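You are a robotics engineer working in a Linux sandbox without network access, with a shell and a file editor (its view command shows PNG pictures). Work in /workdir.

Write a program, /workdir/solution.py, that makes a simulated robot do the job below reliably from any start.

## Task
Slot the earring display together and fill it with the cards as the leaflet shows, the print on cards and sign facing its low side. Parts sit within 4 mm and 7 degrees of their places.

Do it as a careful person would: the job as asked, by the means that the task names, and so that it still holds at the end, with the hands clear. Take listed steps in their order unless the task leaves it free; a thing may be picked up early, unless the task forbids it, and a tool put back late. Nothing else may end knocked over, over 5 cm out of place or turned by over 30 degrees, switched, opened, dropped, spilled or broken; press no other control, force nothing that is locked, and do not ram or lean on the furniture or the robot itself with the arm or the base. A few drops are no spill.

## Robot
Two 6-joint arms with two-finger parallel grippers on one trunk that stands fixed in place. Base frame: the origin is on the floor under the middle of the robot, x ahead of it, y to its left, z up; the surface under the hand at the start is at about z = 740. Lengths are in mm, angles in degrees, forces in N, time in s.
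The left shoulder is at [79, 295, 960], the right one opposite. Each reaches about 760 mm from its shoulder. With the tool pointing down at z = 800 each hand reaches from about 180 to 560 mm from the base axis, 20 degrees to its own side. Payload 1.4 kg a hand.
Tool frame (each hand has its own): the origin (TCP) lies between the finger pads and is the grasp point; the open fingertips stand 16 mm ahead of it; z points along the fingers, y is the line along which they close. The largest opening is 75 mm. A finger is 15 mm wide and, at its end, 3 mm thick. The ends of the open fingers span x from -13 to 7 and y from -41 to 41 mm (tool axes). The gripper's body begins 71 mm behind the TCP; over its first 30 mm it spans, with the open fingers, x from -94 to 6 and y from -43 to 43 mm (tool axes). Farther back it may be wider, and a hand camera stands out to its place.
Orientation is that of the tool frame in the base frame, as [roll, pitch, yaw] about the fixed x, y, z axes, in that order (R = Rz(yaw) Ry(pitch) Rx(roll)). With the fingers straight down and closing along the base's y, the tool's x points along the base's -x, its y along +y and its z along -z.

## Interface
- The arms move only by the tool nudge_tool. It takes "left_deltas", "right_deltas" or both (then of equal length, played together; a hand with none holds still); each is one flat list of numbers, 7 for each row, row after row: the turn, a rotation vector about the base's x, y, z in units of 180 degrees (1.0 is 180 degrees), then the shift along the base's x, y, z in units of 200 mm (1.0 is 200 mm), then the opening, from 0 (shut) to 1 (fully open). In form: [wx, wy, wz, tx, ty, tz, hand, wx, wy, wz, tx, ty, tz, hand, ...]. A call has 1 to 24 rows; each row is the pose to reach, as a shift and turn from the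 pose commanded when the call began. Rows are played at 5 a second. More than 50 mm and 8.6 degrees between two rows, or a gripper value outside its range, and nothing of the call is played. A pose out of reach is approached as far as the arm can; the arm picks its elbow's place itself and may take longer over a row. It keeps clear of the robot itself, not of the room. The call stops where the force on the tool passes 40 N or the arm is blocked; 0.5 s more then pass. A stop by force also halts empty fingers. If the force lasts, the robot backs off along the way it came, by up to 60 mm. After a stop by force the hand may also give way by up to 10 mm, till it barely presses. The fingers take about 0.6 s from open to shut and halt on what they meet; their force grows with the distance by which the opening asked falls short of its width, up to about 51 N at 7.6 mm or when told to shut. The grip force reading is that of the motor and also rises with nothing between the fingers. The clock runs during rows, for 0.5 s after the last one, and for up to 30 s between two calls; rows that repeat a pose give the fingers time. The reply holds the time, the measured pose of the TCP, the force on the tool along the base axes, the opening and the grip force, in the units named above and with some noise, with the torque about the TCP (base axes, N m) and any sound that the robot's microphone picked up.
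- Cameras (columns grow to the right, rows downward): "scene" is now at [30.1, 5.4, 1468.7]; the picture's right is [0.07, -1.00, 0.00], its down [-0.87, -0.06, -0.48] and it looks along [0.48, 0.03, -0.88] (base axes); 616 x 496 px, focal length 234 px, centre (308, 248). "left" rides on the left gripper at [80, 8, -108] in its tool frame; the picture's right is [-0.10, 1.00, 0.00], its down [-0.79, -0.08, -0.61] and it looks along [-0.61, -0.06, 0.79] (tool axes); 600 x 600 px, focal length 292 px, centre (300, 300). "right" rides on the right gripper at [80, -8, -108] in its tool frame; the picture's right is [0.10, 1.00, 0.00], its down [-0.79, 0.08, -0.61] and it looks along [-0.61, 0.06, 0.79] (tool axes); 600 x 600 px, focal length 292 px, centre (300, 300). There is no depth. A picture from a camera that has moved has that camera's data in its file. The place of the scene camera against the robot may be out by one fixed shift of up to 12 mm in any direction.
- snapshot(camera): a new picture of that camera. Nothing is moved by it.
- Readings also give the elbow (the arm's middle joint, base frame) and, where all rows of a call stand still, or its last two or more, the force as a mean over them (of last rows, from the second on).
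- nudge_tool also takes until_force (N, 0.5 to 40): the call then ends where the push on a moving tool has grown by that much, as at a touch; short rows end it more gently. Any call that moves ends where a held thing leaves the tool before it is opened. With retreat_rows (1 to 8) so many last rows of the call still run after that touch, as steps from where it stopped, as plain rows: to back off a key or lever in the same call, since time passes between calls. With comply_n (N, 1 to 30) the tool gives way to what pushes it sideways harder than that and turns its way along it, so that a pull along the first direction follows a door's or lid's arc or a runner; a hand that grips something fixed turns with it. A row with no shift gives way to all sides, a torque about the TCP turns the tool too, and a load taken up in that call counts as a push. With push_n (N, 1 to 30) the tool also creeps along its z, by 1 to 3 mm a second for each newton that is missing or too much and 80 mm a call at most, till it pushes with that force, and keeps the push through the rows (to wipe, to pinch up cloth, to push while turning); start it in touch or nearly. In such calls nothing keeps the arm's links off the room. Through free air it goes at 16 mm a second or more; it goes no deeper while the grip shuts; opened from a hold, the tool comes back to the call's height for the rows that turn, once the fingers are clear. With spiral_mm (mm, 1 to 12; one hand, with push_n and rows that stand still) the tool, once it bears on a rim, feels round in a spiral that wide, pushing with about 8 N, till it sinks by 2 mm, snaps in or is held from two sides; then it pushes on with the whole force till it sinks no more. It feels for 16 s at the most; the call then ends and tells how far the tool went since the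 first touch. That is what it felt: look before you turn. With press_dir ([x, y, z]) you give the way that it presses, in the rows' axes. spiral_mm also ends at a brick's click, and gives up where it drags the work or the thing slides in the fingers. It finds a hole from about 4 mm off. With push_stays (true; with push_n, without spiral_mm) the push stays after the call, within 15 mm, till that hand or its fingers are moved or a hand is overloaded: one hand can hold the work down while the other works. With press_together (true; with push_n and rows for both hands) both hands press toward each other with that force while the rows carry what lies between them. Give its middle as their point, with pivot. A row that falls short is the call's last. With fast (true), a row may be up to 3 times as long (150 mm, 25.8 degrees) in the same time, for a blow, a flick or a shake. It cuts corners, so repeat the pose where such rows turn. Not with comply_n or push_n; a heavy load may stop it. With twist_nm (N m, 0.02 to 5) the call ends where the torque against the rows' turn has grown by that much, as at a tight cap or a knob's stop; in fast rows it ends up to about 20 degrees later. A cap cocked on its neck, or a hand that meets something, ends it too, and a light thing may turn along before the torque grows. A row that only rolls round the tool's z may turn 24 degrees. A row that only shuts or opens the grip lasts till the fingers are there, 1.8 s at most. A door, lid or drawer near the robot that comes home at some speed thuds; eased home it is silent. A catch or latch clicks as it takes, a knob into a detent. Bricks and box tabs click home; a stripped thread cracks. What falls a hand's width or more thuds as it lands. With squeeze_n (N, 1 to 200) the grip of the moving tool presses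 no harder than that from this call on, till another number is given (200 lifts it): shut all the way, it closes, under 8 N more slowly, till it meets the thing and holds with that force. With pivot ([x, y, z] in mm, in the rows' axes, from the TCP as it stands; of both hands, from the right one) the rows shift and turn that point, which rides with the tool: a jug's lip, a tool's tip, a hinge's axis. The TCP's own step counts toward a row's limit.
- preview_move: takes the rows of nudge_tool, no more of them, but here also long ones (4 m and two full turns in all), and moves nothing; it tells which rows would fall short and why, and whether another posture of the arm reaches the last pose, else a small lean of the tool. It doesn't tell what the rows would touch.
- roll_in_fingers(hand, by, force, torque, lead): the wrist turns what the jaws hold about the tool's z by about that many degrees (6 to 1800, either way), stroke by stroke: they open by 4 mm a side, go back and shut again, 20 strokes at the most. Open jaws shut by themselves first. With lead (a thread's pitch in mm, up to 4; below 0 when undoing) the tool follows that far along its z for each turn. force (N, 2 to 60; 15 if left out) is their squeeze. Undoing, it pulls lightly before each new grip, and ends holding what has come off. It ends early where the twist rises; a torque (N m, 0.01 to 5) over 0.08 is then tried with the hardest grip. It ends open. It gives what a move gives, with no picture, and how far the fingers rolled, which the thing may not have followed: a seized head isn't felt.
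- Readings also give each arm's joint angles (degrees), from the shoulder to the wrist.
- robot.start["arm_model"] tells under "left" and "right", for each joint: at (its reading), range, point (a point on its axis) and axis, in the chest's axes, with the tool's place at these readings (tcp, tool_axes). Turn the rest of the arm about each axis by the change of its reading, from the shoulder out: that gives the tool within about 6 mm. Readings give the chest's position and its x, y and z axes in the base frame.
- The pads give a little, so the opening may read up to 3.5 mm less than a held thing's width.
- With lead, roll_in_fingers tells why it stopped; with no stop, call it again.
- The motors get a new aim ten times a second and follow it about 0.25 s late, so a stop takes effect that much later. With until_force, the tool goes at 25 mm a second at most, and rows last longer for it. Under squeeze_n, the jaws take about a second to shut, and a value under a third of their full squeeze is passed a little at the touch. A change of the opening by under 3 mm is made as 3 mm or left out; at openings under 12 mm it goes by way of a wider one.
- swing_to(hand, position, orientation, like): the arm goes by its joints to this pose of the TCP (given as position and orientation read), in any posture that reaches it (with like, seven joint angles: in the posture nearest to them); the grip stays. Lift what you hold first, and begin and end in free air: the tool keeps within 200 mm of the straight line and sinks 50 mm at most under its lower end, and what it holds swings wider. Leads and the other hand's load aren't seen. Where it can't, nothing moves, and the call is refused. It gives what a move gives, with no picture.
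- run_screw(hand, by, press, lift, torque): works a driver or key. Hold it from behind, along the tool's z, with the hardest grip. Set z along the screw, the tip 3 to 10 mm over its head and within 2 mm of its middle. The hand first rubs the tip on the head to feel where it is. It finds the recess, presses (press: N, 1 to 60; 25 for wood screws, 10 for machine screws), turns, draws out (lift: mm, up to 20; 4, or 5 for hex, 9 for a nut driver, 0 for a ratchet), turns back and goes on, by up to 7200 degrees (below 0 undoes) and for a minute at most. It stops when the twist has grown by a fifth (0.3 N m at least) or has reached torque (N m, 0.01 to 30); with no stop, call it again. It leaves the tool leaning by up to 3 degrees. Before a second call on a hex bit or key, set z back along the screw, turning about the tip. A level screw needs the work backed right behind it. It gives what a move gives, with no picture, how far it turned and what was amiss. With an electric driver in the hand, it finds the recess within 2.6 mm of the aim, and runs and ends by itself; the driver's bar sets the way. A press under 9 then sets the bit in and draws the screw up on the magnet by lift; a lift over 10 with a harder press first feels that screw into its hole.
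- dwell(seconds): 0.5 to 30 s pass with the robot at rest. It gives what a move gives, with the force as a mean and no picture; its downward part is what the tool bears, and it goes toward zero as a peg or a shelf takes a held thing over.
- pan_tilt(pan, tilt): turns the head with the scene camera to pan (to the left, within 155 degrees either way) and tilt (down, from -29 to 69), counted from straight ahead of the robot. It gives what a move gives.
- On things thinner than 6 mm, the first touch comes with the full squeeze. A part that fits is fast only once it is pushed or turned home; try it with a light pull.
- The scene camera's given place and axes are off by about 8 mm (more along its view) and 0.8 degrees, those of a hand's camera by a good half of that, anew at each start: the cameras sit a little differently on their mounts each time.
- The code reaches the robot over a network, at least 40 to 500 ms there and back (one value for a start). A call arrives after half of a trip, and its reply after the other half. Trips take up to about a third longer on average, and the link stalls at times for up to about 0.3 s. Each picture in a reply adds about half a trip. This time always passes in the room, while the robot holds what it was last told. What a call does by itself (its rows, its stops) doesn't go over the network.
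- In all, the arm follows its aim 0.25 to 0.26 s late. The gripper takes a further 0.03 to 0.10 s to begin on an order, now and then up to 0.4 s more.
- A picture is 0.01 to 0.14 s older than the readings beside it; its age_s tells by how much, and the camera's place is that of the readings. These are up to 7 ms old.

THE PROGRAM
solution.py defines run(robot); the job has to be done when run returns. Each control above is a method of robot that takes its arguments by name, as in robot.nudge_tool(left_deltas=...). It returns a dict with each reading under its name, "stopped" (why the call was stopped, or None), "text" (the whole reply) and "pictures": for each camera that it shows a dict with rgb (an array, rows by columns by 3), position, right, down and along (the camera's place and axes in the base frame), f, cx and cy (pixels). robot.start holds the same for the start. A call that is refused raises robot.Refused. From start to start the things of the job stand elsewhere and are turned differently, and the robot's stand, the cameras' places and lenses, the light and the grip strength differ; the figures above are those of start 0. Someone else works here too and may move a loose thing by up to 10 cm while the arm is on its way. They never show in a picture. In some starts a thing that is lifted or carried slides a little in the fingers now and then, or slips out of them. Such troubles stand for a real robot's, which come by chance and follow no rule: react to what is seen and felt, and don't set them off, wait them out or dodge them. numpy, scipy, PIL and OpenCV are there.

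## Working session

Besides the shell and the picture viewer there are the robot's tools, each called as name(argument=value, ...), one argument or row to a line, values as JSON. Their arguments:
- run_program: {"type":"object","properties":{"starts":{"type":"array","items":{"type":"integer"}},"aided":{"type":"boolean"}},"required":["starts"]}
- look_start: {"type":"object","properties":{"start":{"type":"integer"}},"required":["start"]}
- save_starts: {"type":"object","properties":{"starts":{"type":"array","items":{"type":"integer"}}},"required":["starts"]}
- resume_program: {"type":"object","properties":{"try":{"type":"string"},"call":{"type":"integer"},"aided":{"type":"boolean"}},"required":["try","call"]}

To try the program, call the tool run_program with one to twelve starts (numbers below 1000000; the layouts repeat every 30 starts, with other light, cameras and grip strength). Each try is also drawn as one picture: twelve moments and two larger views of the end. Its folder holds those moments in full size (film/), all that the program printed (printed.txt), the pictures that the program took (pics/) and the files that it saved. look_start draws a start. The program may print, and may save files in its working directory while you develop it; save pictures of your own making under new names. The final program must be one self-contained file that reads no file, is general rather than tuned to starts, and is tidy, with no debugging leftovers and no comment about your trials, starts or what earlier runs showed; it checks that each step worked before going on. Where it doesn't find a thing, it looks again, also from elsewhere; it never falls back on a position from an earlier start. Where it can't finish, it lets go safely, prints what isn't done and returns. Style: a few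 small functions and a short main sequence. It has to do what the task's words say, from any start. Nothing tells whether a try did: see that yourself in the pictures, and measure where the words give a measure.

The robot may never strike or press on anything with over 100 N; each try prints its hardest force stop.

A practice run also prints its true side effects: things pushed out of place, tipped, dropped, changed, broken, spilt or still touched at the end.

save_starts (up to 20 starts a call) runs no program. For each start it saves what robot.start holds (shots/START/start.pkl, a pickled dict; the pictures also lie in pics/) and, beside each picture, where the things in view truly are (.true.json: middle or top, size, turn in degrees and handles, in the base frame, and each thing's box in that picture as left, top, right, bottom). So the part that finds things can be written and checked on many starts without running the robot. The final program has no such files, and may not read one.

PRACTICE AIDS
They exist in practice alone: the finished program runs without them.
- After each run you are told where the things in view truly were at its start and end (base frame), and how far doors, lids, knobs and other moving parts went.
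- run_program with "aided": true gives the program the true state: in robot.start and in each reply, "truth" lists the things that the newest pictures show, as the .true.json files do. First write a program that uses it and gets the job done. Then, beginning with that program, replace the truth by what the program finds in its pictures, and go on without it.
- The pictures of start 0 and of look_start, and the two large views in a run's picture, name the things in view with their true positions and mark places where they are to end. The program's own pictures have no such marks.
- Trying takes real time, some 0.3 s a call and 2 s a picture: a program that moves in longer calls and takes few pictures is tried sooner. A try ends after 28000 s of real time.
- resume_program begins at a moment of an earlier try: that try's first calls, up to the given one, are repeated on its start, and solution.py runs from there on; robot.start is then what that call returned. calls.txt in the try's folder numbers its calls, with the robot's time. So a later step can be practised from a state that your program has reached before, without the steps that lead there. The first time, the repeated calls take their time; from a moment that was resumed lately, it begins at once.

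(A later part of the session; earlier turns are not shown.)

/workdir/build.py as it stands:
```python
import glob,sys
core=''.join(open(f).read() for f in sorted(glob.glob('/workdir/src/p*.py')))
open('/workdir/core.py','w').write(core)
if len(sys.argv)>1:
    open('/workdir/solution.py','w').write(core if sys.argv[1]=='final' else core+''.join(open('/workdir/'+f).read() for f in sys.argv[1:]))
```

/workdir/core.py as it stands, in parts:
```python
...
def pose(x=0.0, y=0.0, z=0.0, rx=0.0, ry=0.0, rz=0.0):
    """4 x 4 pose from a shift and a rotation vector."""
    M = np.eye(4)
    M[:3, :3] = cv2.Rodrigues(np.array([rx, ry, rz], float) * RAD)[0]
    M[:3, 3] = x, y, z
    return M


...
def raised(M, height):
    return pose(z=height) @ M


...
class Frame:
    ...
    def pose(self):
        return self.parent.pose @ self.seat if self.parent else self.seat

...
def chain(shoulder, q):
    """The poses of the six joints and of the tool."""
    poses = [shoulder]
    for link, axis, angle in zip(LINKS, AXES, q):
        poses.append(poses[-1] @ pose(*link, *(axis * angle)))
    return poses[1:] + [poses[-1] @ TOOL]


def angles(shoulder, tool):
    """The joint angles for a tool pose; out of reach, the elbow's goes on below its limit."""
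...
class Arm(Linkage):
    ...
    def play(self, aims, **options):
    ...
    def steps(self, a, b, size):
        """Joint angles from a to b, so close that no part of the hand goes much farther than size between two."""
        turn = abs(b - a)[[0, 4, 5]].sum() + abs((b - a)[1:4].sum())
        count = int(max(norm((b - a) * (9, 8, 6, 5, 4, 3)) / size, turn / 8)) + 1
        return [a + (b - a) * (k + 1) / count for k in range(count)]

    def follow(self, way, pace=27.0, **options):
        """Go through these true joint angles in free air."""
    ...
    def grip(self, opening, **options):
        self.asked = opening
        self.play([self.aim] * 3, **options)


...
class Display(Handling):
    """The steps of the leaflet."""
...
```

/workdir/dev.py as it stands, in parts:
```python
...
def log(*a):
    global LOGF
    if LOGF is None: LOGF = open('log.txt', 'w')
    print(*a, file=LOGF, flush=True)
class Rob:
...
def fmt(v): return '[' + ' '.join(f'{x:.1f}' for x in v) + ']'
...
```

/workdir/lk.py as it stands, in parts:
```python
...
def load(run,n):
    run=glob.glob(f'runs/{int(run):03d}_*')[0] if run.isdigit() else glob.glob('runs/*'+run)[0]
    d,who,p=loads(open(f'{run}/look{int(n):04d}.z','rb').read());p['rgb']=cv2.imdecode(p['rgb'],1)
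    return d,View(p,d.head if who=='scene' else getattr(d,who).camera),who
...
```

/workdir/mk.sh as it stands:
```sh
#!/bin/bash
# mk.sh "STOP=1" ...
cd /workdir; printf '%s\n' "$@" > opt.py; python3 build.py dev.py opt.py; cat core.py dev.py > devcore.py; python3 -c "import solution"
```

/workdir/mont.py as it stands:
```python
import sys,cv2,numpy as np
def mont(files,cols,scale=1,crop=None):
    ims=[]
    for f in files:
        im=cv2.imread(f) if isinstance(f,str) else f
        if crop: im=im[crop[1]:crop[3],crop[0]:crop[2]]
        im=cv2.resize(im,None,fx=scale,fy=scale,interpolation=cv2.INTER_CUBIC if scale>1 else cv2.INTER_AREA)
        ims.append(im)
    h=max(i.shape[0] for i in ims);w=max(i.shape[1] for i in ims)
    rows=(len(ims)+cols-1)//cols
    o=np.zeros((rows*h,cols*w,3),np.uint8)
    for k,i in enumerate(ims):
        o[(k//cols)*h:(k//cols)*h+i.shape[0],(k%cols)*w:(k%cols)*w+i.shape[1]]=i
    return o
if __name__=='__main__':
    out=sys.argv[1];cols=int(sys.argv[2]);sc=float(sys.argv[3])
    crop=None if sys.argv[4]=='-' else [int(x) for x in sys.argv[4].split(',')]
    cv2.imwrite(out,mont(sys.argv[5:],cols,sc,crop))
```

resume_program(
  try="015_start0",
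  call=354,
)

```text
start 0: the program ran to its end; ended at 847 s after 89 calls; force stops 0; side effects: display red is still touched; picture: runs/016_start0/film.png
truly, at the start (base frame, mm): display base middle [545.0, -68.0, 751.0], turned 180.0 degrees; stepped side middle [492.0, -315.0, 834.0], turned -119.0 degrees; stepped side middle [467.0, -361.0, 834.0], turned -119.0 degrees; slotted rail middle [368.0, 364.0, 749.0], turned 31.0 degrees; slotted rail middle [291.0, -85.0, 749.0], turned -82.0 degrees; slotted rail middle [366.0, -6.0, 749.0], turned -96.0 degrees; green earring card middle [510.0, 166.0, 775.0], turned -104.0 degrees; green earring card middle [471.0, 244.0, 775.0], turned -104.0 degrees; green earring card middle [550.0, 88.0, 775.0], turned -104.0 degrees; yellow earring card middle [438.0, 116.0, 775.0], turned -104.0 degrees; yellow earring card middle [583.0, 215.0, 775.0], turned -104.0 degrees; yellow earring card middle [527.0, 230.0, 775.0], turned -104.0 degrees; red earring card middle [567.0, 151.0, 775.0], turned -104.0 degrees; red earring card middle [494.0, 102.0, 775.0], turned -104.0 degrees; red earring card middle [454.0, 180.0, 775.0], turned -104.0 degrees; card holder middle [514.0, 165.0, 748.0], turned -104.0 degrees
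truly, at the end (base frame, mm): display base middle [385.0, -58.0, 751.0], turned -119.0 degrees; stepped side middle [434.0, 29.0, 837.0], turned -119.0 degrees; stepped side middle [294.0, -229.0, 755.0], turned 61.0 degrees; slotted rail middle [415.0, -71.0, 811.0], turned 59.0 degrees; slotted rail middle [339.0, -33.0, 783.0], turned 61.0 degrees; slotted rail middle [379.0, -49.0, 797.0], turned -121.0 degrees; green earring card middle [505.0, 168.0, 775.0], turned -104.0 degrees; green earring card middle [545.0, 89.0, 775.0], turned -104.0 degrees; yellow earring card middle [433.0, 118.0, 775.0], turned -104.0 degrees; yellow earring card middle [576.0, 217.0, 775.0], turned -104.0 degrees; yellow earring card middle [521.0, 232.0, 775.0], turned -104.0 degrees; red earring card middle [388.0, -127.0, 886.0], turned -119.0 degrees; red earring card middle [488.0, 104.0, 775.0], turned -104.0 degrees; red earring card middle [449.0, 182.0, 775.0], turned -104.0 degrees; blue sign middle [517.0, -270.0, 768.0], turned 151.0 degrees; panel holder middle [492.0, -315.0, 749.0], turned -119.0 degrees
FAILED in 7 red card 1 Trouble('trials over')
```

```bash
cd /workdir && cut -c1-130 runs/016_start0/log.txt | sed 's/ lead.*//' | grep -v "inspect\|Trace\|File\|~~"
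```

```text
STEP 7 red card 1 call 354 t 0 real 0 cpu 1
 354 t0 plan red card left [0.0 0.0 58.5] tilt30 flip1 lean3
   TEXT 355 ["left joints allow a turn about the tool's z of: [20.0, -10.0]"]
   TEXT 356 ["right joints allow a turn about the tool's z of: [130.0, -120.0]"]
 357 t692 go right n3 q[-55.0 -8.0 98.0 72.0 0.0 0.0] err[-0.1 0.4 -0.1 -0.1 -0.0 0.0] bias[0.1 -0.0 -0.1 0.0 0.0 -0.0]
   TEXT 358 ["left joints allow a turn about the tool's z of: [30.0, -40.0]"]
 359 t700 go left n3 q[-3.4 73.0 32.8 79.1 -30.0 -77.5] err[-0.0 0.9 -2.5 1.8 0.4 0.3] bias[-0.1 -0.6 1.3 -0.9 -0.3 -0.3]
 360 t700 look left holder62 base79 rail0 side58
 362 t703 look left holder71 base84 rail0 side34
 367 t711 settle left [-7.0 2.1 6.3 -0.6 -1.2 -0.5]
 372 t718 settle left [-2.3 1.8 3.9 -0.1 0.1 -0.2]
 373 t720 close_on red card True w0.8 off[-0.0 0.0 4.6 -0.0 0.1 0.0]
 376 t731 go left n3 q[-40.4 56.8 43.8 74.2 -31.2 -102.8] err[-0.3 -1.0 1.8 -1.0 -0.2 -0.1] bias[-0.1 -0.2 0.4 -0.3 -0.2 -0.2]
   TEXT 378 ["right joints allow a turn about the tool's z of: [130.0, -120.0]"]
 380 t746 go right n3 q[48.8 -21.3 131.2 37.2 -8.9 -9.4] err[0.2 0.2 -0.3 0.4 -0.3 0.2] bias[-0.0 -0.1 0.0 -0.2 0.2 -0.1]
 381 t746 look right holder65 base0 stand41 rail0 rail0 rail0 side0 side41 sign45 red*76
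 382 t746 look left stand37 base46 rail56 rail0 rail0 side0 sign33 red*51
 382 t746 offset [2.9 -1.3 24.3 0.4 0.1 -0.5] F[1.2 -0.3 0.4]
TRIAL 0 [2.2 0.0]
   TEXT 383 ["left joints allow a turn about the tool's z of: [30.0, -10.0]"]
 384 t751 settle left [-0.2 -1.0 -1.7 -0.2 0.0 0.0]
 385 t752 offset [1.5 -3.3 -1.0 -1.0 0.2 0.1] F[-4.1 4.1 -0.2]
 385 t752 offset [1.5 -3.3 -1.0 -1.0 0.2 0.1] F[-4.1 4.1 -0.2]
 386 t753 offset [2.1 -4.2 -0.3 -1.1 0.2 0.1] F[1.4 -1.1 -0.2]
TRIAL 1 [-1.6 1.5]
 389 t758 settle left [-1.5 -0.5 -1.6 -0.1 0.0 -0.1]
 390 t760 offset [-2.0 0.1 2.5 -0.3 0.0 -0.2] F[0.3 0.7 -0.3]
 391 t763 offset [-8.4 -7.1 -16.2 -2.7 2.1 -0.0] F[0.4 1.5 0.3]
 391 t763 offset [-8.4 -7.1 -16.2 -2.7 2.1 -0.0] F[0.4 1.5 0.3]
 392 t764 offset [-7.9 -7.4 -16.9 -2.7 2.2 -0.0] F[0.2 0.8 -1.0]
 394 t767 look right holder65 base34 stand38 rail0 rail0 rail55 side0 side46 sign44 red*75
 395 t767 look left base56 stand41 rail54 rail0 rail0 side0 sign38 red*53
 395 t767 offset [-7.0 -5.7 18.8 -1.9 1.8 -0.1] F[-1.6 0.9 -1.3]
TRIAL 2 [0.2 -2.2]
 397 t772 settle left [1.2 0.9 1.1 0.4 -0.1 -0.0]
 398 t773 offset [0.3 -2.7 4.7 -0.1 -0.1 0.0] F[0.0 -0.4 0.2]
 399 t776 offset [-6.7 -10.5 -15.2 -2.5 2.1 0.4] F[2.8 -2.7 0.6]
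 399 t776 offset [-6.7 -10.5 -15.2 -2.5 2.1 0.4] F[2.8 -2.7 0.6]
 400 t778 offset [-5.8 -11.1 -15.7 -2.6 2.1 0.3] F[1.1 -1.1 0.7]
TRIAL 3 [1.3 1.7]
 403 t784 settle left [-0.4 -3.3 -5.1 -0.8 -0.1 0.0]
 404 t785 offset [1.7 1.2 5.6 -0.0 0.0 -0.0] F[0.2 0.4 0.3]
 405 t788 offset [-5.7 -5.8 -14.8 -2.3 2.2 0.3] F[1.2 0.1 -0.5]
 405 t788 offset [-5.7 -5.8 -14.8 -2.3 2.2 0.3] F[1.2 0.1 -0.5]
 406 t790 offset [-5.8 -6.5 -15.2 -2.4 2.3 0.2] F[-3.4 2.5 -0.3]
 408 t792 look right holder65 base35 stand36 rail0 rail0 rail63 side0 side53 sign44 red*77
 409 t792 look left base56 stand41 rail68 rail0 rail0 side0 sign42 red*55
 409 t792 offset [-4.8 -3.1 19.7 -1.5 2.2 -0.0] F[-1.7 0.7 -0.5]
TRIAL 4 [-2.2 -0.4]
 411 t797 settle left [0.3 -0.6 0.1 -0.1 -0.4 -0.1]
 412 t799 offset [-1.5 -3.1 -0.1 -0.7 -0.2 0.1] F[1.4 -0.4 0.9]
 412 t799 offset [-1.5 -3.1 -0.1 -0.7 -0.2 0.1] F[1.4 -0.4 0.9]
 413 t800 offset [-1.0 -3.3 -0.2 -0.6 -0.2 0.1] F[1.8 -0.7 1.4]
TRIAL 5 [1.9 -1.2]
 415 t804 settle left [-0.8 0.8 0.6 0.1 -0.4 -0.0]
 416 t805 offset [3.2 -1.3 7.4 -0.1 -0.2 -0.2] F[0.5 -1.3 0.9]
 417 t808 offset [-4.5 -8.9 -16.5 -2.6 2.3 0.1] F[1.1 -0.7 0.9]
 417 t808 offset [-4.5 -8.9 -16.5 -2.6 2.3 0.1] F[1.1 -0.7 0.9]
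 418 t809 offset [-4.2 -9.1 -18.4 -2.6 2.3 0.1] F[1.3 -0.8 0.6]
 420 t812 look right holder66 base33 stand40 rail0 rail0 rail70 side0 side52 sign43 red*76
 421 t812 look left base58 stand40 rail77 rail0 rail0 side0 sign36 red*52
 421 t812 offset [-3.4 -6.9 16.4 -1.9 2.2 -0.0] F[-2.1 0.4 -0.4]
TRIAL 6 [-0.6 2.1]
 423 t817 settle left [-0.5 -0.2 1.4 -0.1 0.2 -0.0]
 424 t818 offset [-0.8 1.0 2.0 -0.1 -0.1 -0.0] F[2.4 -1.9 0.2]
 424 t818 offset [-0.8 1.0 2.0 -0.1 -0.1 -0.0] F[2.4 -1.9 0.2]
 425 t819 offset [-0.8 -0.3 -2.0 -0.4 -0.0 -0.1] F[-1.4 0.3 -0.1]
TRIAL 7 [-1.0 -2.0]
 428 t825 settle left [0.4 -1.9 -0.3 -0.4 0.0 0.1]
 429 t826 offset [-1.5 -2.7 1.5 -0.3 0.0 0.2] F[-0.7 -0.5 0.5]
 429 t826 offset [-1.5 -2.7 1.5 -0.3 0.0 0.2] F[-0.7 -0.5 0.5]
 430 t827 offset [-0.5 -3.5 1.7 -0.3 0.1 0.2] F[-1.5 2.3 0.1]
 432 t830 look right holder65 base32 stand39 rail0 rail0 rail76 side0 side49 sign43 red*76
 433 t830 look left base55 stand38 rail77 rail0 rail0 side0 sign38 red*55
 433 t830 offset [0.2 -2.2 14.7 -0.3 0.1 0.1] F[-0.3 1.0 -1.8]
TRIAL 8 [2.1 0.8]
 435 t834 settle left [-0.1 0.1 -1.0 0.1 0.0 -0.0]
 436 t836 offset [1.7 -0.6 -0.5 -0.6 0.1 -0.0] F[0.9 -1.2 0.9]
 436 t836 offset [1.7 -0.6 -0.5 -0.6 0.1 -0.0] F[0.9 -1.2 0.9]
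 437 t836 offset [0.5 0.6 -0.2 -0.4 0.0 0.1] F[3.9 -2.4 -0.1]
TRIAL 9 [-2.0 0.8]
 440 t842 settle left [0.4 -2.5 -2.2 -0.5 0.2 -0.1]
 441 t843 offset [-3.0 -0.3 0.4 -0.3 0.1 0.1] F[1.1 -1.3 0.4]
 441 t843 offset [-3.0 -0.3 0.4 -0.3 0.1 0.1] F[1.1 -1.3 0.4]
 442 t844 offset [-1.8 -1.0 -2.5 -0.3 0.1 -0.1] F[3.9 -3.1 0.0]
    steps[k][1](*steps[k][2]); k += 1
    self.fit_in(card, Seat(lambda: rail.pose @ pose(x, 0, CARD_Z), 18 - CARD_Z, [rail, self.base]))
    self.insert(arm, part, seat)
    raise Trouble('trials over')
<run_path>.Trouble: trials over
```

```bash
cd /workdir && ls runs/016_start0/film && sed -n 350,385p runs/016_start0/calls.txt | tr '\n' ';' && python3 lk.py 016_start0 360 362 381 382 -s1 -b
```

```text
00_323s.png
01_364s.png
02_384s.png
03_428s.png
04_479s.png
05_506s.png
06_562s.png
07_593s.png
08_658s.png
09_740s.png
10_780s.png
11_847s.png
350 673.3 s nudge_tool;351 675.4 s nudge_tool;352 677.9 s nudge_tool;353 678.2 s snapshot;354 678.9 s snapshot;355 680.8 s nudge_tool;356 686.6 s nudge_tool;357 691.9 s nudge_tool;358 697.7 s nudge_tool;359 700.1 s nudge_tool;360 700.5 s snapshot;361 703.1 s nudge_tool;362 703.5 s snapshot;363 705.7 s nudge_tool;364 707.0 s nudge_tool;365 708.5 s nudge_tool;366 709.8 s nudge_tool;367 711.2 s nudge_tool;368 712.7 s nudge_tool;369 714.1 s nudge_tool;370 715.5 s nudge_tool;371 716.7 s nudge_tool;372 718.5 s nudge_tool;373 720.2 s nudge_tool;374 723.3 s nudge_tool;375 729.0 s nudge_tool;376 731.3 s nudge_tool;377 733.4 s nudge_tool;378 739.6 s nudge_tool;379 745.3 s nudge_tool;380 746.4 s nudge_tool;381 746.7 s snapshot;382 747.5 s snapshot;383 749.4 s nudge_tool;384 750.6 s nudge_tool;385 752.0 s nudge_tool;
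```

View /workdir/v/a.png

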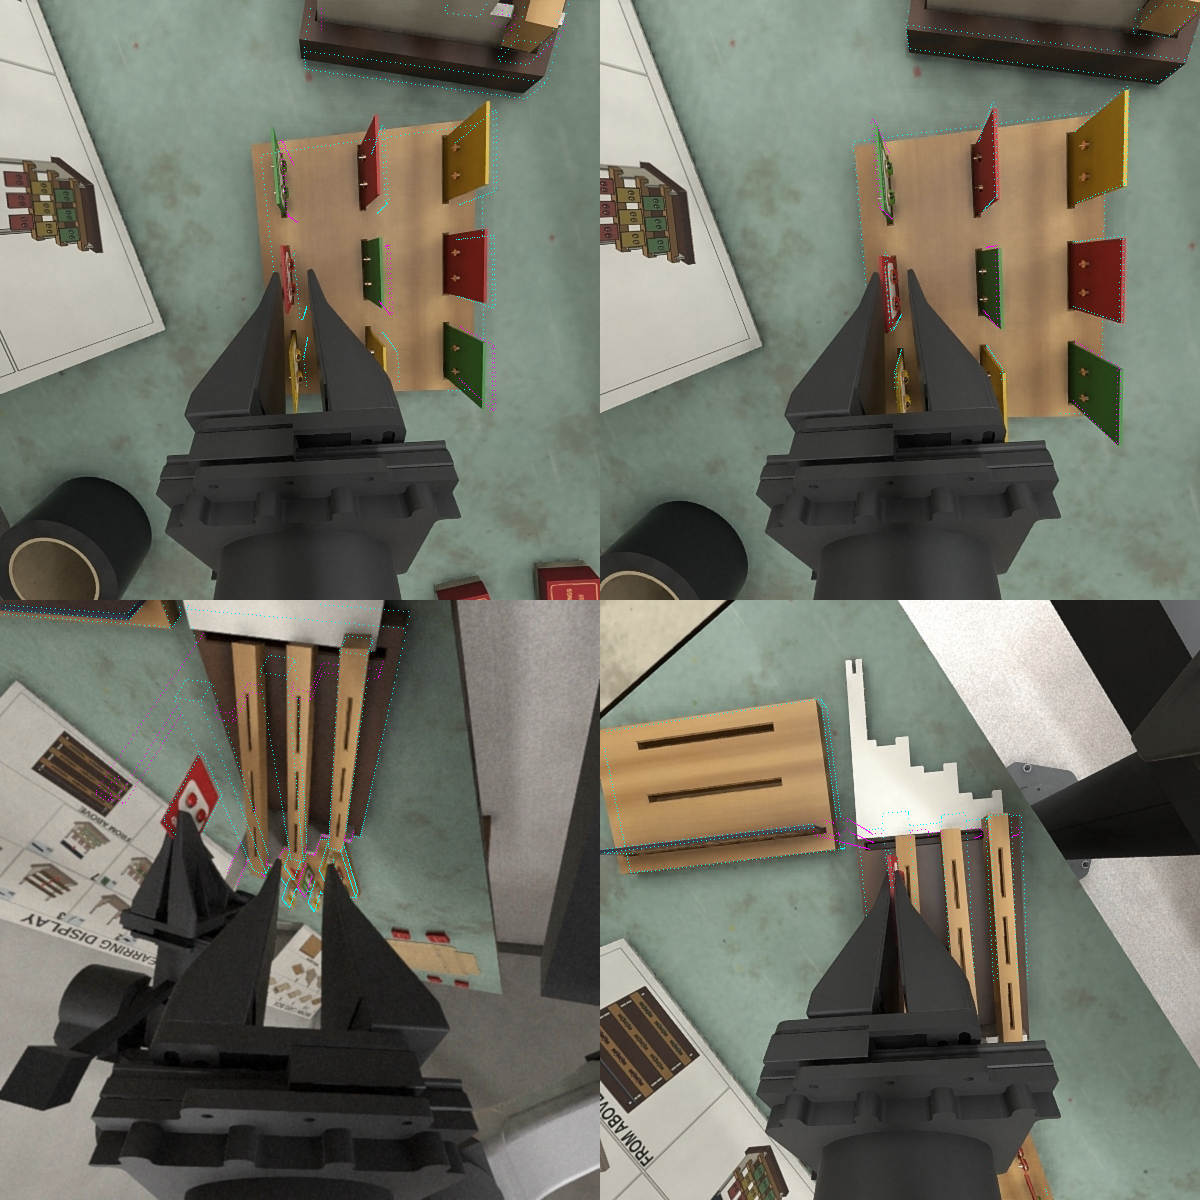

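View /workdir/runs/016_start0/film.png

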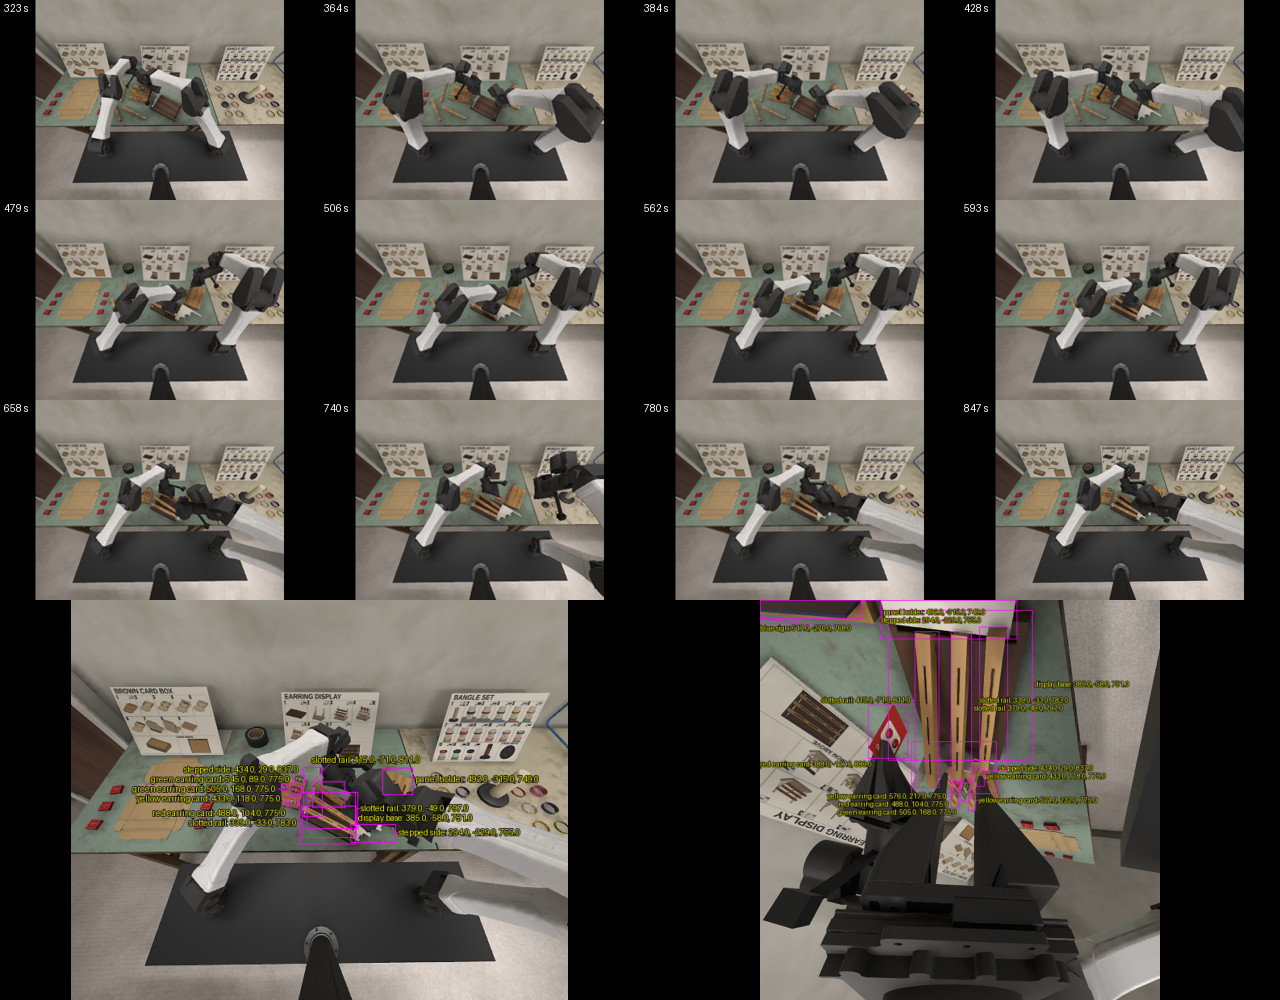

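```bash
cd /workdir
python3 lk.py 015_start0 171 248 378 379 -s1.2 -b
```

```text
(no output)
```

View /workdir/v/a.png

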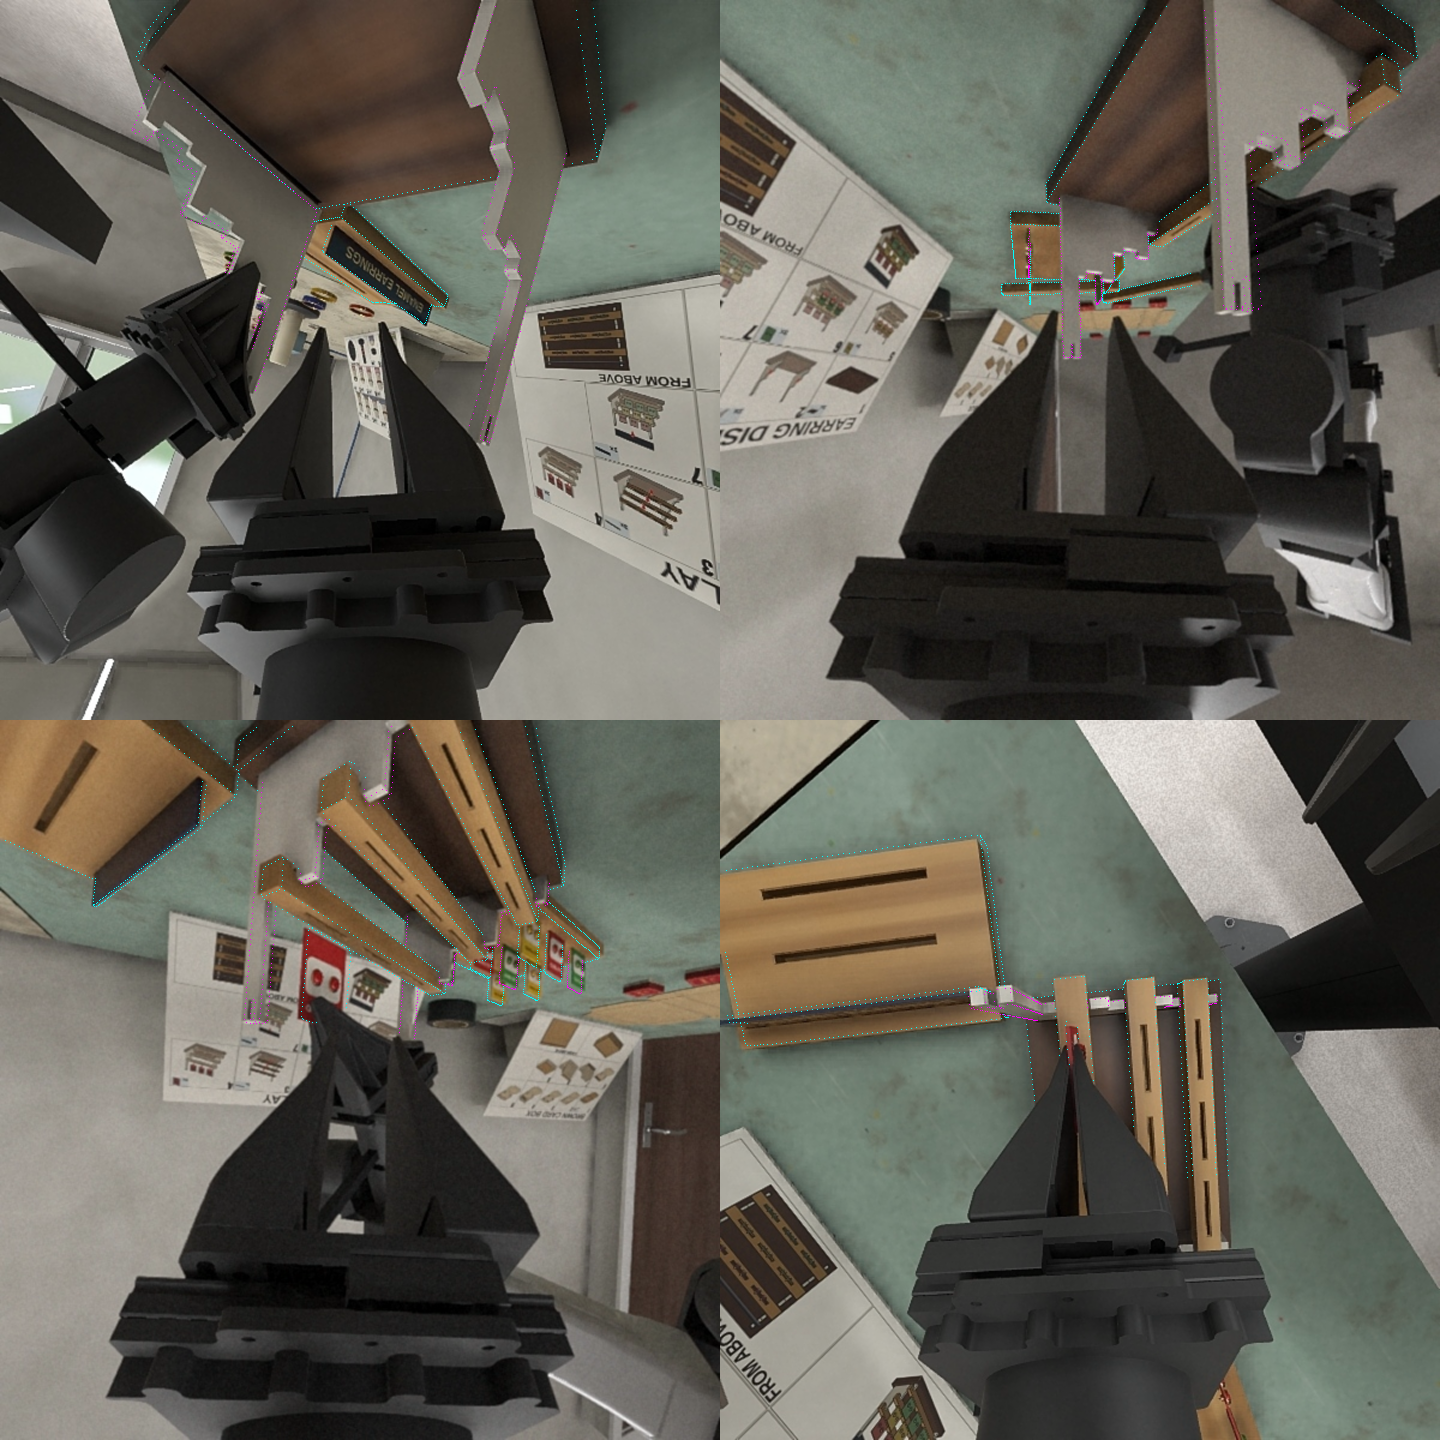

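```bash
cd /workdir && cat > e4.py <<'E'
def run(robot):
    rob = Rob(robot); d = Display(rob); arm = d.left
    def T(x, y, z): return pose(x, y, z) @ pose(ry=180)
    def stats(name, rows):
        rows = np.array(rows); log(name, 'mean', rows.mean(0).round(2), 'sd', rows.std(0).round(2), 'lag1', (np.diff(rows, axis=0).std(0) / 1.414).round(2))
    for x in (400, 510):
        q0 = angles(arm.shoulder, T(x, 230, 900)); log('pose', x, q0)
        arm.follow([q0, q0])
        base = chain(arm.shoulder, q0)[-1]
        J = lambda h: angles(arm.shoulder, raised(base, h))
        for name, hs in (('updown', (5, 10, 10, 5, 0)), ('updown+hold3', (5, 10, 10, 5, 0, 0, 0, 0)), ('slow', (5, 10, 10, 8, 6, 4, 3, 2, 1, 0, 0)), ('still', (0, 0))):
            rows = []
            for k in range(12):
                arm.play([J(h) for h in hs]); rows.append(np.r_[(chain(arm.shoulder, arm.q)[-1] - base)[:3, 3], arm.q - q0])
            stats(name, rows)
            if name == 'updown+hold3': log(np.array(rows).round(2))
    arm.grip(0); log('empty', arm.opening); arm.grip(0); log('empty', arm.opening); arm.grip(14); arm.grip(0); log('empty', arm.opening)
    log(rob.last['text'])
E
./mk.sh "$(cat e4.py)"
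```

```text
(no output)
```

run_program(
  starts=[0],
)

```text
start 0: the program ran to its end; ended at 180 s after 102 calls; force stops 0; side effects: none; picture: runs/017_start0/film.png
truly, at the start (base frame, mm): display base middle [545.0, -68.0, 751.0], turned 180.0 degrees; stepped side middle [492.0, -315.0, 834.0], turned -119.0 degrees; stepped side middle [467.0, -361.0, 834.0], turned -119.0 degrees; slotted rail middle [368.0, 364.0, 749.0], turned 31.0 degrees; slotted rail middle [291.0, -85.0, 749.0], turned -82.0 degrees; slotted rail middle [366.0, -6.0, 749.0], turned -96.0 degrees; green earring card middle [510.0, 166.0, 775.0], turned -104.0 degrees; green earring card middle [471.0, 244.0, 775.0], turned -104.0 degrees; green earring card middle [550.0, 88.0, 775.0], turned -104.0 degrees; yellow earring card middle [438.0, 116.0, 775.0], turned -104.0 degrees; yellow earring card middle [583.0, 215.0, 775.0], turned -104.0 degrees; yellow earring card middle [527.0, 230.0, 775.0], turned -104.0 degrees; red earring card middle [567.0, 151.0, 775.0], turned -104.0 degrees; red earring card middle [494.0, 102.0, 775.0], turned -104.0 degrees; red earring card middle [454.0, 180.0, 775.0], turned -104.0 degrees; card holder middle [514.0, 165.0, 748.0], turned -104.0 degrees
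truly, at the end (base frame, mm): display base middle [545.0, -68.0, 751.0], turned 180.0 degrees; stepped side middle [492.0, -315.0, 834.0], turned -119.0 degrees; stepped side middle [467.0, -361.0, 834.0], turned -119.0 degrees; slotted rail middle [368.0, 364.0, 749.0], turned 31.0 degrees; slotted rail middle [291.0, -85.0, 749.0], turned -82.0 degrees; slotted rail middle [366.0, -6.0, 749.0], turned -96.0 degrees; green earring card middle [510.0, 166.0, 775.0], turned -104.0 degrees; green earring card middle [471.0, 244.0, 775.0], turned -104.0 degrees; green earring card middle [550.0, 88.0, 775.0], turned -104.0 degrees; yellow earring card middle [438.0, 116.0, 775.0], turned -104.0 degrees; yellow earring card middle [583.0, 215.0, 775.0], turned -104.0 degrees; yellow earring card middle [527.0, 230.0, 775.0], turned -104.0 degrees; red earring card middle [567.0, 151.0, 775.0], turned -104.0 degrees; red earring card middle [494.0, 102.0, 775.0], turned -104.0 degrees; red earring card middle [454.0, 180.0, 775.0], turned -104.0 degrees; card holder middle [514.0, 165.0, 748.0], turned -104.0 degrees
```

```bash
cd /workdir && grep -v TEXT runs/017_start0/log.txt | cut -c1-230
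```

```text
pose 400 [-10.33  27.94  87.93  64.13   0.   -10.33]
updown mean [ 1.52 -0.53  3.27 -0.14 -0.25 -0.47  0.25  0.23 -0.05] sd [0.4  0.21 0.49 0.04 0.04 0.14 0.08 0.04 0.04] lag1 [0.39 0.15 0.5  0.03 0.03 0.14 0.09 0.05 0.04]
updown+hold3 mean [ 1.32 -0.28  3.32 -0.11 -0.23 -0.5   0.34  0.22 -0.02] sd [0.33 0.17 0.44 0.04 0.04 0.11 0.08 0.04 0.04] lag1 [0.36 0.14 0.37 0.03 0.04 0.12 0.07 0.05 0.04]
[[ 1.8  -0.1   4.3  -0.06 -0.25 -0.7   0.48  0.19  0.04]
 [ 1.7   0.    4.   -0.05 -0.27 -0.61  0.41  0.19  0.05]
 [ 0.9  -0.2   2.9  -0.12 -0.18 -0.46  0.38  0.25 -0.02]
 [ 1.6  -0.2   3.7  -0.06 -0.18 -0.66  0.47  0.17 -0.06]
 [ 0.9  -0.3   2.9  -0.14 -0.27 -0.34  0.25  0.27 -0.04]
 [ 1.1  -0.6   3.1  -0.18 -0.22 -0.46  0.32  0.27 -0.08]
 [ 1.4  -0.5   3.2  -0.13 -0.28 -0.41  0.22  0.19 -0.03]
 [ 1.3  -0.4   3.   -0.11 -0.2  -0.47  0.29  0.17 -0.01]
 [ 1.   -0.2   3.   -0.13 -0.26 -0.38  0.28  0.27 -0.03]
 [ 1.4  -0.4   3.4  -0.1  -0.2  -0.57  0.39  0.17 -0.  ]
 [ 1.   -0.1   3.   -0.1  -0.26 -0.37  0.28  0.27 -0.1 ]
 [ 1.8  -0.4   3.3  -0.1  -0.2  -0.56  0.28  0.19 -0.  ]]
slow mean [ 1.15 -0.21  2.98 -0.1  -0.14 -0.54  0.41  0.21 -0.04] sd [0.37 0.2  0.56 0.04 0.03 0.12 0.09 0.04 0.04] lag1 [0.43 0.17 0.62 0.02 0.03 0.14 0.09 0.04 0.03]
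still mean [ 0.87 -0.08  2.42 -0.1  -0.12 -0.43  0.33  0.24 -0.  ] sd [0.14 0.04 0.16 0.01 0.03 0.04 0.03 0.01 0.01] lag1 [0.03 0.02 0.04 0.   0.02 0.02 0.03 0.   0.  ]
pose 510 [-8.07 61.98 28.89 89.13  0.   -8.07]
updown mean [10.32 -0.98 12.3   0.04 -4.57  5.24 -5.55  0.09 -0.09] sd [ 4.69  1.32 13.61  0.1   2.7   2.    0.13  0.06  0.11] lag1 [2.1  0.4  2.03 0.03 0.38 0.73 0.12 0.03 0.08]
updown+hold3 mean [ -6.06   2.68  60.56   0.2  -14.06  11.36  -5.3    0.08  -0.01] sd [ 4.41  1.   13.17  0.06  2.49  1.4   0.15  0.03  0.02] lag1 [1.52 0.41 1.   0.04 0.36 0.5  0.14 0.03 0.01]
[[  1.8    0.6   40.3    0.06  -9.84   8.5   -5.21   0.12   0.01]
 [ -2.     1.8   44.3    0.15 -11.12   9.94  -5.27   0.11   0.  ]
 [ -1.1    1.6   45.8    0.16 -11.33   9.94  -5.47   0.07   0.01]
 [ -1.7    2.2   51.2    0.23 -12.23  10.3   -5.53   0.05  -0.01]
 [ -7.     2.9   55.5    0.2  -13.62  11.82  -5.36   0.11  -0.03]
 [ -5.6    2.7   58.3    0.21 -13.6   11.11  -5.17   0.08  -0.02]
 [ -4.9    2.3   61.2    0.18 -14.08  11.26  -5.45   0.07  -0.04]
 [ -7.9    3.    65.3    0.21 -14.96  11.88  -5.2    0.07  -0.  ]
 [-10.7    3.9   71.4    0.29 -16.44  13.07  -5.41   0.04  -0.02]
 [ -9.5    3.2   73.2    0.2  -16.37  12.52  -5.32   0.1    0.  ]
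 [-11.6    3.9   78.5    0.27 -17.21  12.74  -5.02   0.05  -0.02]
 [-12.5    4.1   81.7    0.26 -17.91  13.21  -5.18   0.1   -0.02]]
slow mean [-22.74   4.57 104.55   0.19 -22.24  15.25  -4.79  -0.04  -0.  ] sd [ 5.51  0.46 11.85  0.05  2.25  1.04  0.23  0.11  0.04] lag1 [0.7  0.26 1.25 0.05 0.23 0.2  0.08 0.08 0.04]
still mean [-29.77   4.9  122.21   0.14 -25.39  16.4   -4.51  -0.11  -0.03] sd [0.04 0.12 0.79 0.02 0.12 0.07 0.06 0.04 0.02] lag1 [0.03 0.07 0.29 0.01 0.06 0.06 0.05 0.03 0.01]
empty 0.0
empty 0.0
empty 0.0
t: 180.2
left_position: [478.2, 234.7, 1026.0]
left_orientation: [-177.9, 13.8, -179.6]
left_force: [-0.9, 0.6, -1.5]
left_mean force: [-1.95, 0.43, -2.48]
left_ft_torque: [-0.02, -0.19, 0.0]
left_gripper_width: 0.0
left_grip_force: 39.6
left_joint angles: [8.0, 35.8, 0.0, 45.7, 84.6, 89.9, 8.1]
left_elbow: [232.9, 275.9, 1174.0]
right_position: [314.7, -114.7, 988.2]
right_orientation: [-179.9, 0.5, -179.7]
right_force: [-0.3, 0.0, 0.3]
right_mean force: [-0.11, -0.13, 0.07]
right_ft_torque: [0.0, 0.02, -0.01]
right_gripper_width: 75.1
right_grip_force: 0.0
right_joint angles: [32.0, 17.2, 0.0, 82.7, 79.6, 90.3, 31.8]
right_elbow: [143.1, -247.9, 1212.1]
left joints allow a turn about the tool's z of: [130.0, -110.0]
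chest position: [-0.2, -0.1, 960.0]
chest axes: [[1.0, 0.0, 0.0], [0.0, 1.0, 0.0], [0.0, 0.0, 1.0]]
head pan, tilt: [4.0, 61.1]
```

```bash
cd /workdir && cat > e4.py <<'E'
def run(robot):
    rob = Rob(robot); d = Display(rob); arm = d.left; out = {}
    for q0 in ([-5, 40, 43, 74, -31, -102], [-5, 25, 72, 64, -1, 63], [-5, -10, 126, 31, 35, -63], [-5, 50, 34, 70, -30, -77]):
        q0 = np.array(q0, float)
        aims = arm.steps(arm.aim, q0, 27); arm.play(aims + [q0])
        base = chain(arm.shoulder, q0)[-1]; log('pose', q0, base[:3, 3])
        J = lambda h: angles(arm.shoulder, raised(base, h))
        for name, hs in (('downup', (-5, -10, -10, -5, 0, 0)), ('still', (0, 0)), ('small', None)):
            rows = []
            for k in range(14):
                arm.play([J(h) for h in hs or (-2 * (k % 2),) * 2]); rows.append(np.r_[(chain(arm.shoulder, arm.q)[-1] - chain(arm.shoulder, arm.aim)[-1])[:3, 3], arm.q - arm.aim])
            rows = np.array(rows); out[str(q0) + name] = rows
            log(name, 'mean', rows.mean(0).round(2), 'sd', rows.std(0).round(2), 'lag2', ((rows[2:] - rows[:-2]).std(0) / 1.414).round(2), 'drift', (rows[-4:].mean(0) - rows[:4].mean(0)).round(2))
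    pickle.dump(out, open('out.pkl', 'wb'))
E
./mk.sh "$(cat e4.py)"
```

```text
(no output)
```

run_program(
  starts=[0],
)

```text
start 0: the program ran to its end; ended at 284 s after 174 calls; force stops 0; side effects: none; picture: runs/018_start0/film.png
truly, at the start (base frame, mm): display base middle [545.0, -68.0, 751.0], turned 180.0 degrees; stepped side middle [492.0, -315.0, 834.0], turned -119.0 degrees; stepped side middle [467.0, -361.0, 834.0], turned -119.0 degrees; slotted rail middle [368.0, 364.0, 749.0], turned 31.0 degrees; slotted rail middle [291.0, -85.0, 749.0], turned -82.0 degrees; slotted rail middle [366.0, -6.0, 749.0], turned -96.0 degrees; green earring card middle [510.0, 166.0, 775.0], turned -104.0 degrees; green earring card middle [471.0, 244.0, 775.0], turned -104.0 degrees; green earring card middle [550.0, 88.0, 775.0], turned -104.0 degrees; yellow earring card middle [438.0, 116.0, 775.0], turned -104.0 degrees; yellow earring card middle [583.0, 215.0, 775.0], turned -104.0 degrees; yellow earring card middle [527.0, 230.0, 775.0], turned -104.0 degrees; red earring card middle [567.0, 151.0, 775.0], turned -104.0 degrees; red earring card middle [494.0, 102.0, 775.0], turned -104.0 degrees; red earring card middle [454.0, 180.0, 775.0], turned -104.0 degrees; card holder middle [514.0, 165.0, 748.0], turned -104.0 degrees
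truly, at the end (base frame, mm): display base middle [545.0, -68.0, 751.0], turned 180.0 degrees; stepped side middle [492.0, -315.0, 834.0], turned -119.0 degrees; stepped side middle [467.0, -361.0, 834.0], turned -119.0 degrees; slotted rail middle [368.0, 364.0, 749.0], turned 31.0 degrees; slotted rail middle [291.0, -85.0, 749.0], turned -82.0 degrees; slotted rail middle [366.0, -6.0, 749.0], turned -96.0 degrees; green earring card middle [510.0, 166.0, 775.0], turned -104.0 degrees; green earring card middle [471.0, 244.0, 775.0], turned -104.0 degrees; green earring card middle [550.0, 88.0, 775.0], turned -104.0 degrees; yellow earring card middle [438.0, 116.0, 775.0], turned -104.0 degrees; yellow earring card middle [583.0, 215.0, 775.0], turned -104.0 degrees; yellow earring card middle [527.0, 230.0, 775.0], turned -104.0 degrees; red earring card middle [567.0, 151.0, 775.0], turned -104.0 degrees; red earring card middle [494.0, 102.0, 775.0], turned -104.0 degrees; red earring card middle [454.0, 180.0, 775.0], turned -104.0 degrees; card holder middle [514.0, 165.0, 748.0], turned -104.0 degrees
```

```bash
cd /workdir && grep -v TEXT runs/018_start0/log.txt | tr -s ' ' | cut -c1-260
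```

```text
pose [ -5. 40. 43. 74. -31. -102.] [ 557.31 133.48 1076.29]
downup mean [-0.67 0.23 3.22 -0.09 -0.86 0.75 -0.68 0.45 0.09] sd [0.25 0.28 1.87 0.04 0.1 0.39 0.22 0.04 0.05] lag2 [0.22 0.22 1.94 0.03 0.1 0.42 0.25 0.03 0.04] drift [ 0.48 0.42 0.92 0.07 0.1 -0.31 0.12 -0.08 -0.07]
still mean [-0.46 0.22 2.95 -0.08 -0.57 0.26 -0.29 0.44 0.03] sd [0.11 0. 0.06 0. 0.05 0.1 0.05 0. 0. ] lag2 [0.04 0. 0.03 0. 0.02 0.03 0.02 0. 0. ] drift [ 0.25 -0. 0.13 0. 0.12 -0.24 0.12 -0. 0. ]
small mean [-0.51 0.5 1.04 -0.04 -0.42 0.37 -0.21 0.39 0.01] sd [0.28 0.24 1.12 0.03 0.17 0.42 0.24 0.05 0.04] lag2 [0.18 0.22 0.78 0.02 0.06 0.17 0.1 0.03 0.04] drift [-0.07 -0.15 -1.77 0.01 0.03 0.34 -0.15 -0.1 -0.01]
pose [-5. 25. 72. 64. -1. 63.] [503.1 297.67 994.63]
downup mean [-0.19 -1.38 -5.04 -0.04 0.54 0.16 -0.06 -0.35 -0.2 ] sd [0.35 0.28 0.66 0.03 0.2 0.3 0.21 0.09 0.05] lag2 [0.28 0.23 0.58 0.03 0.07 0.18 0.11 0.04 0.03] drift [-0.4 0.5 0.95 -0.02 -0.46 0.55 -0.43 0.19 0.11]
still mean [-0.06 -1.05 -4.29 -0.02 0.3 0.41 -0.33 -0.31 -0.12] sd [0.16 0.12 0.23 0.01 0.02 0.03 0.03 0.03 0.05] lag2 [0.08 0.11 0.03 0.01 0.01 0.02 0.03 0.03 0.03] drift [ 0.33 -0.1 0.55 -0. -0.03 -0.06 -0.02 -0.03 0.08]
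small mean [-0.27 -1.18 -2.53 -0.05 0.31 -0. 0.09 -0.27 -0.1 ] sd [0.31 0.11 1.09 0.02 0.06 0.29 0.23 0.03 0.01] lag2 [0.21 0.08 0.11 0.02 0.05 0.08 0.09 0.03 0.01] drift [-0.07 0.17 0.8 0.02 -0.06 -0.09 0.09 -0.01 0.01]
pose [ -5. -10. 126. 31. 35. -63.] [394.91 334.21 960.47]
downup mean [-1.42 -1.46 -5.01 -0.06 0.27 0.61 -0.35 -0.45 0.17] sd [0.4 0.29 0.78 0.07 0.03 0.14 0.12 0.15 0.1 ] lag2 [0.4 0.24 0.72 0.05 0.03 0.14 0.11 0.06 0.05] drift [ 0.28 0.23 1.08 -0.1 0.03 -0.21 0.22 0.32 -0.18]
still mean [-1.01 -0.89 -4.58 -0.03 0.34 0.49 -0.33 -0.29 0.11] sd [0.2 0.04 0.35 0.02 0.03 0.05 0.07 0.05 0.05] lag2 [0.04 0.03 0.1 0.02 0.03 0.05 0.07 0.03 0.06] drift [ 0.47 0.07 0.83 -0.01 -0.06 -0.05 -0.08 0.07 0.04]
small mean [-0.71 -0.89 -2.62 -0.05 0.25 0.16 0. -0.24 0.11] sd [0.09 0.07 1. 0.01 0.05 0.19 0.24 0.02 0.04] lag2 [0.08 0.06 0.03 0.02 0.03 0.04 0.07 0.03 0.05] drift [-0. 0.12 0.37 0.01 -0.01 -0.09 0.11 0.02 -0.04]
pose [ -5. 50. 34. 70. -30. -77.] [ 584.38 133.39 1033.95]
downup mean [-0.51 -0.41 3.21 -0.16 -0.55 0.2 -0.21 0.45 0.28] sd [0.26 0.21 1.04 0.03 0.13 0.37 0.23 0.04 0.03] lag2 [0.31 0.18 0.9 0.02 0.11 0.31 0.22 0.04 0.03] drift [ 0.05 0.12 1. 0.02 0.16 -0.5 0.33 -0.05 -0.04]
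still mean [-0.47 -0.08 3.48 -0.11 -0.56 0.16 -0.17 0.42 0.25] sd [0.1 0.06 0.05 0.01 0.05 0.09 0.04 0. 0.01] lag2 [0.04 0.03 0.03 0. 0.02 0.03 0.02 0. 0. ] drift [ 0.25 0.13 -0.1 0.02 0.12 -0.21 0.09 -0.01 0.02]
small mean [-0.46 0.22 2.86 -0.07 -0.16 -0.49 0.36 0.36 0.24] sd [0.24 0.14 1.02 0.02 0.18 0.49 0.29 0.03 0.04] lag2 [0.16 0.13 0.87 0.02 0.09 0.29 0.17 0.03 0.03] drift [-0.03 -0. -0. 0.01 0.21 -0.4 0.3 -0.05 0.02]
```

```bash
cd /workdir && python3 -c "
import pickle
S=pickle.load(open('shots/0/start.pkl','rb'))
m=S['arm_model']['left']
print(m if not isinstance(m,dict) else {k:(v if k!='joints' else [(j['at'],j['range']) for j in v]) for k,v in m.items()})" | cut -c1-700; grep TEXT runs/017_start0/log.txt | grep -v "allow a turn[^,]*,[^,]*$" | cut -c1-400 | head -5
cat > e4.py <<'E'
def run(robot):
    rob = Rob(robot); d = Display(rob); arm = d.left
    q0 = np.array([10, 10, 80, 50, 0, 0.])
    def home():
        arm.aim = arm.q.copy(); arm.play(arm.steps(arm.aim, q0, 27) + [q0]); arm.aim = arm.q.copy()
    for j, vals in ((3, (76, 80, 83, 86, 89)), (4, (76, 80, 83, 86, 89)), (5, (106, 110, 113, 116, 119)), (5, (-106, -110, -113, -116, -119)), (2, (34, 30, 27, 24, 21, 18))):
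        home(); start = arm.q.copy()
        for v in vals:
            q = start.copy(); q[j] = v
            arm.play(arm.steps(arm.aim, q, 27) + [q, q]); log(j, v, fmt(arm.q - q), [l[:200] for l in rob.last['text'].split('\n') if not l.startswith(('left', 'right', 't:', 'chest', 'head'))])
        arm.play(arm.steps(arm.aim, start, 27) + [start]); log(' back', fmt(arm.q - start))
E
./mk.sh "$(cat e4.py)"
```

```text
{'at': [13.72, 9.84, 0.0, 97.6, 72.11, 90.33, 13.62], 'range': [[-148.0, 173.0], [-88.0, 118.0], [0.0, 0.0], [2.0, 175.0], [-88.0, 88.0], [2.0, 178.0], [-118.0, 118.0]], 'point': [[60.0, 300.0, -40.9], [79.4, 295.2, 0.0], [79.4, 295.2, 0.0], [123.3, 284.5, 260.1], [367.8, 224.8, 243.9], [406.7, 215.3, 170.2], [368.7, 224.8, 134.6]], 'axis': [[0.0, 0.0, -1.0], [0.2372, 0.9715, 0.0], [0.0, 0.0, 0.0], [0.2372, 0.9715, 0.0], [0.2372, 0.9715, 0.0], [0.9714, -0.2372, 0.0078], [-0.0089, -0.0037, 1.0]], 'slides': [False, False, False, False, False, False, False], 'tcp': [325.9, 225.4, 3.2], 'tool_axes': [[-1.0, 0.0018, -0.0089], [0.0018, 1.0, 0.0038], [0.0089, 0.0037, -1.0]]}
```

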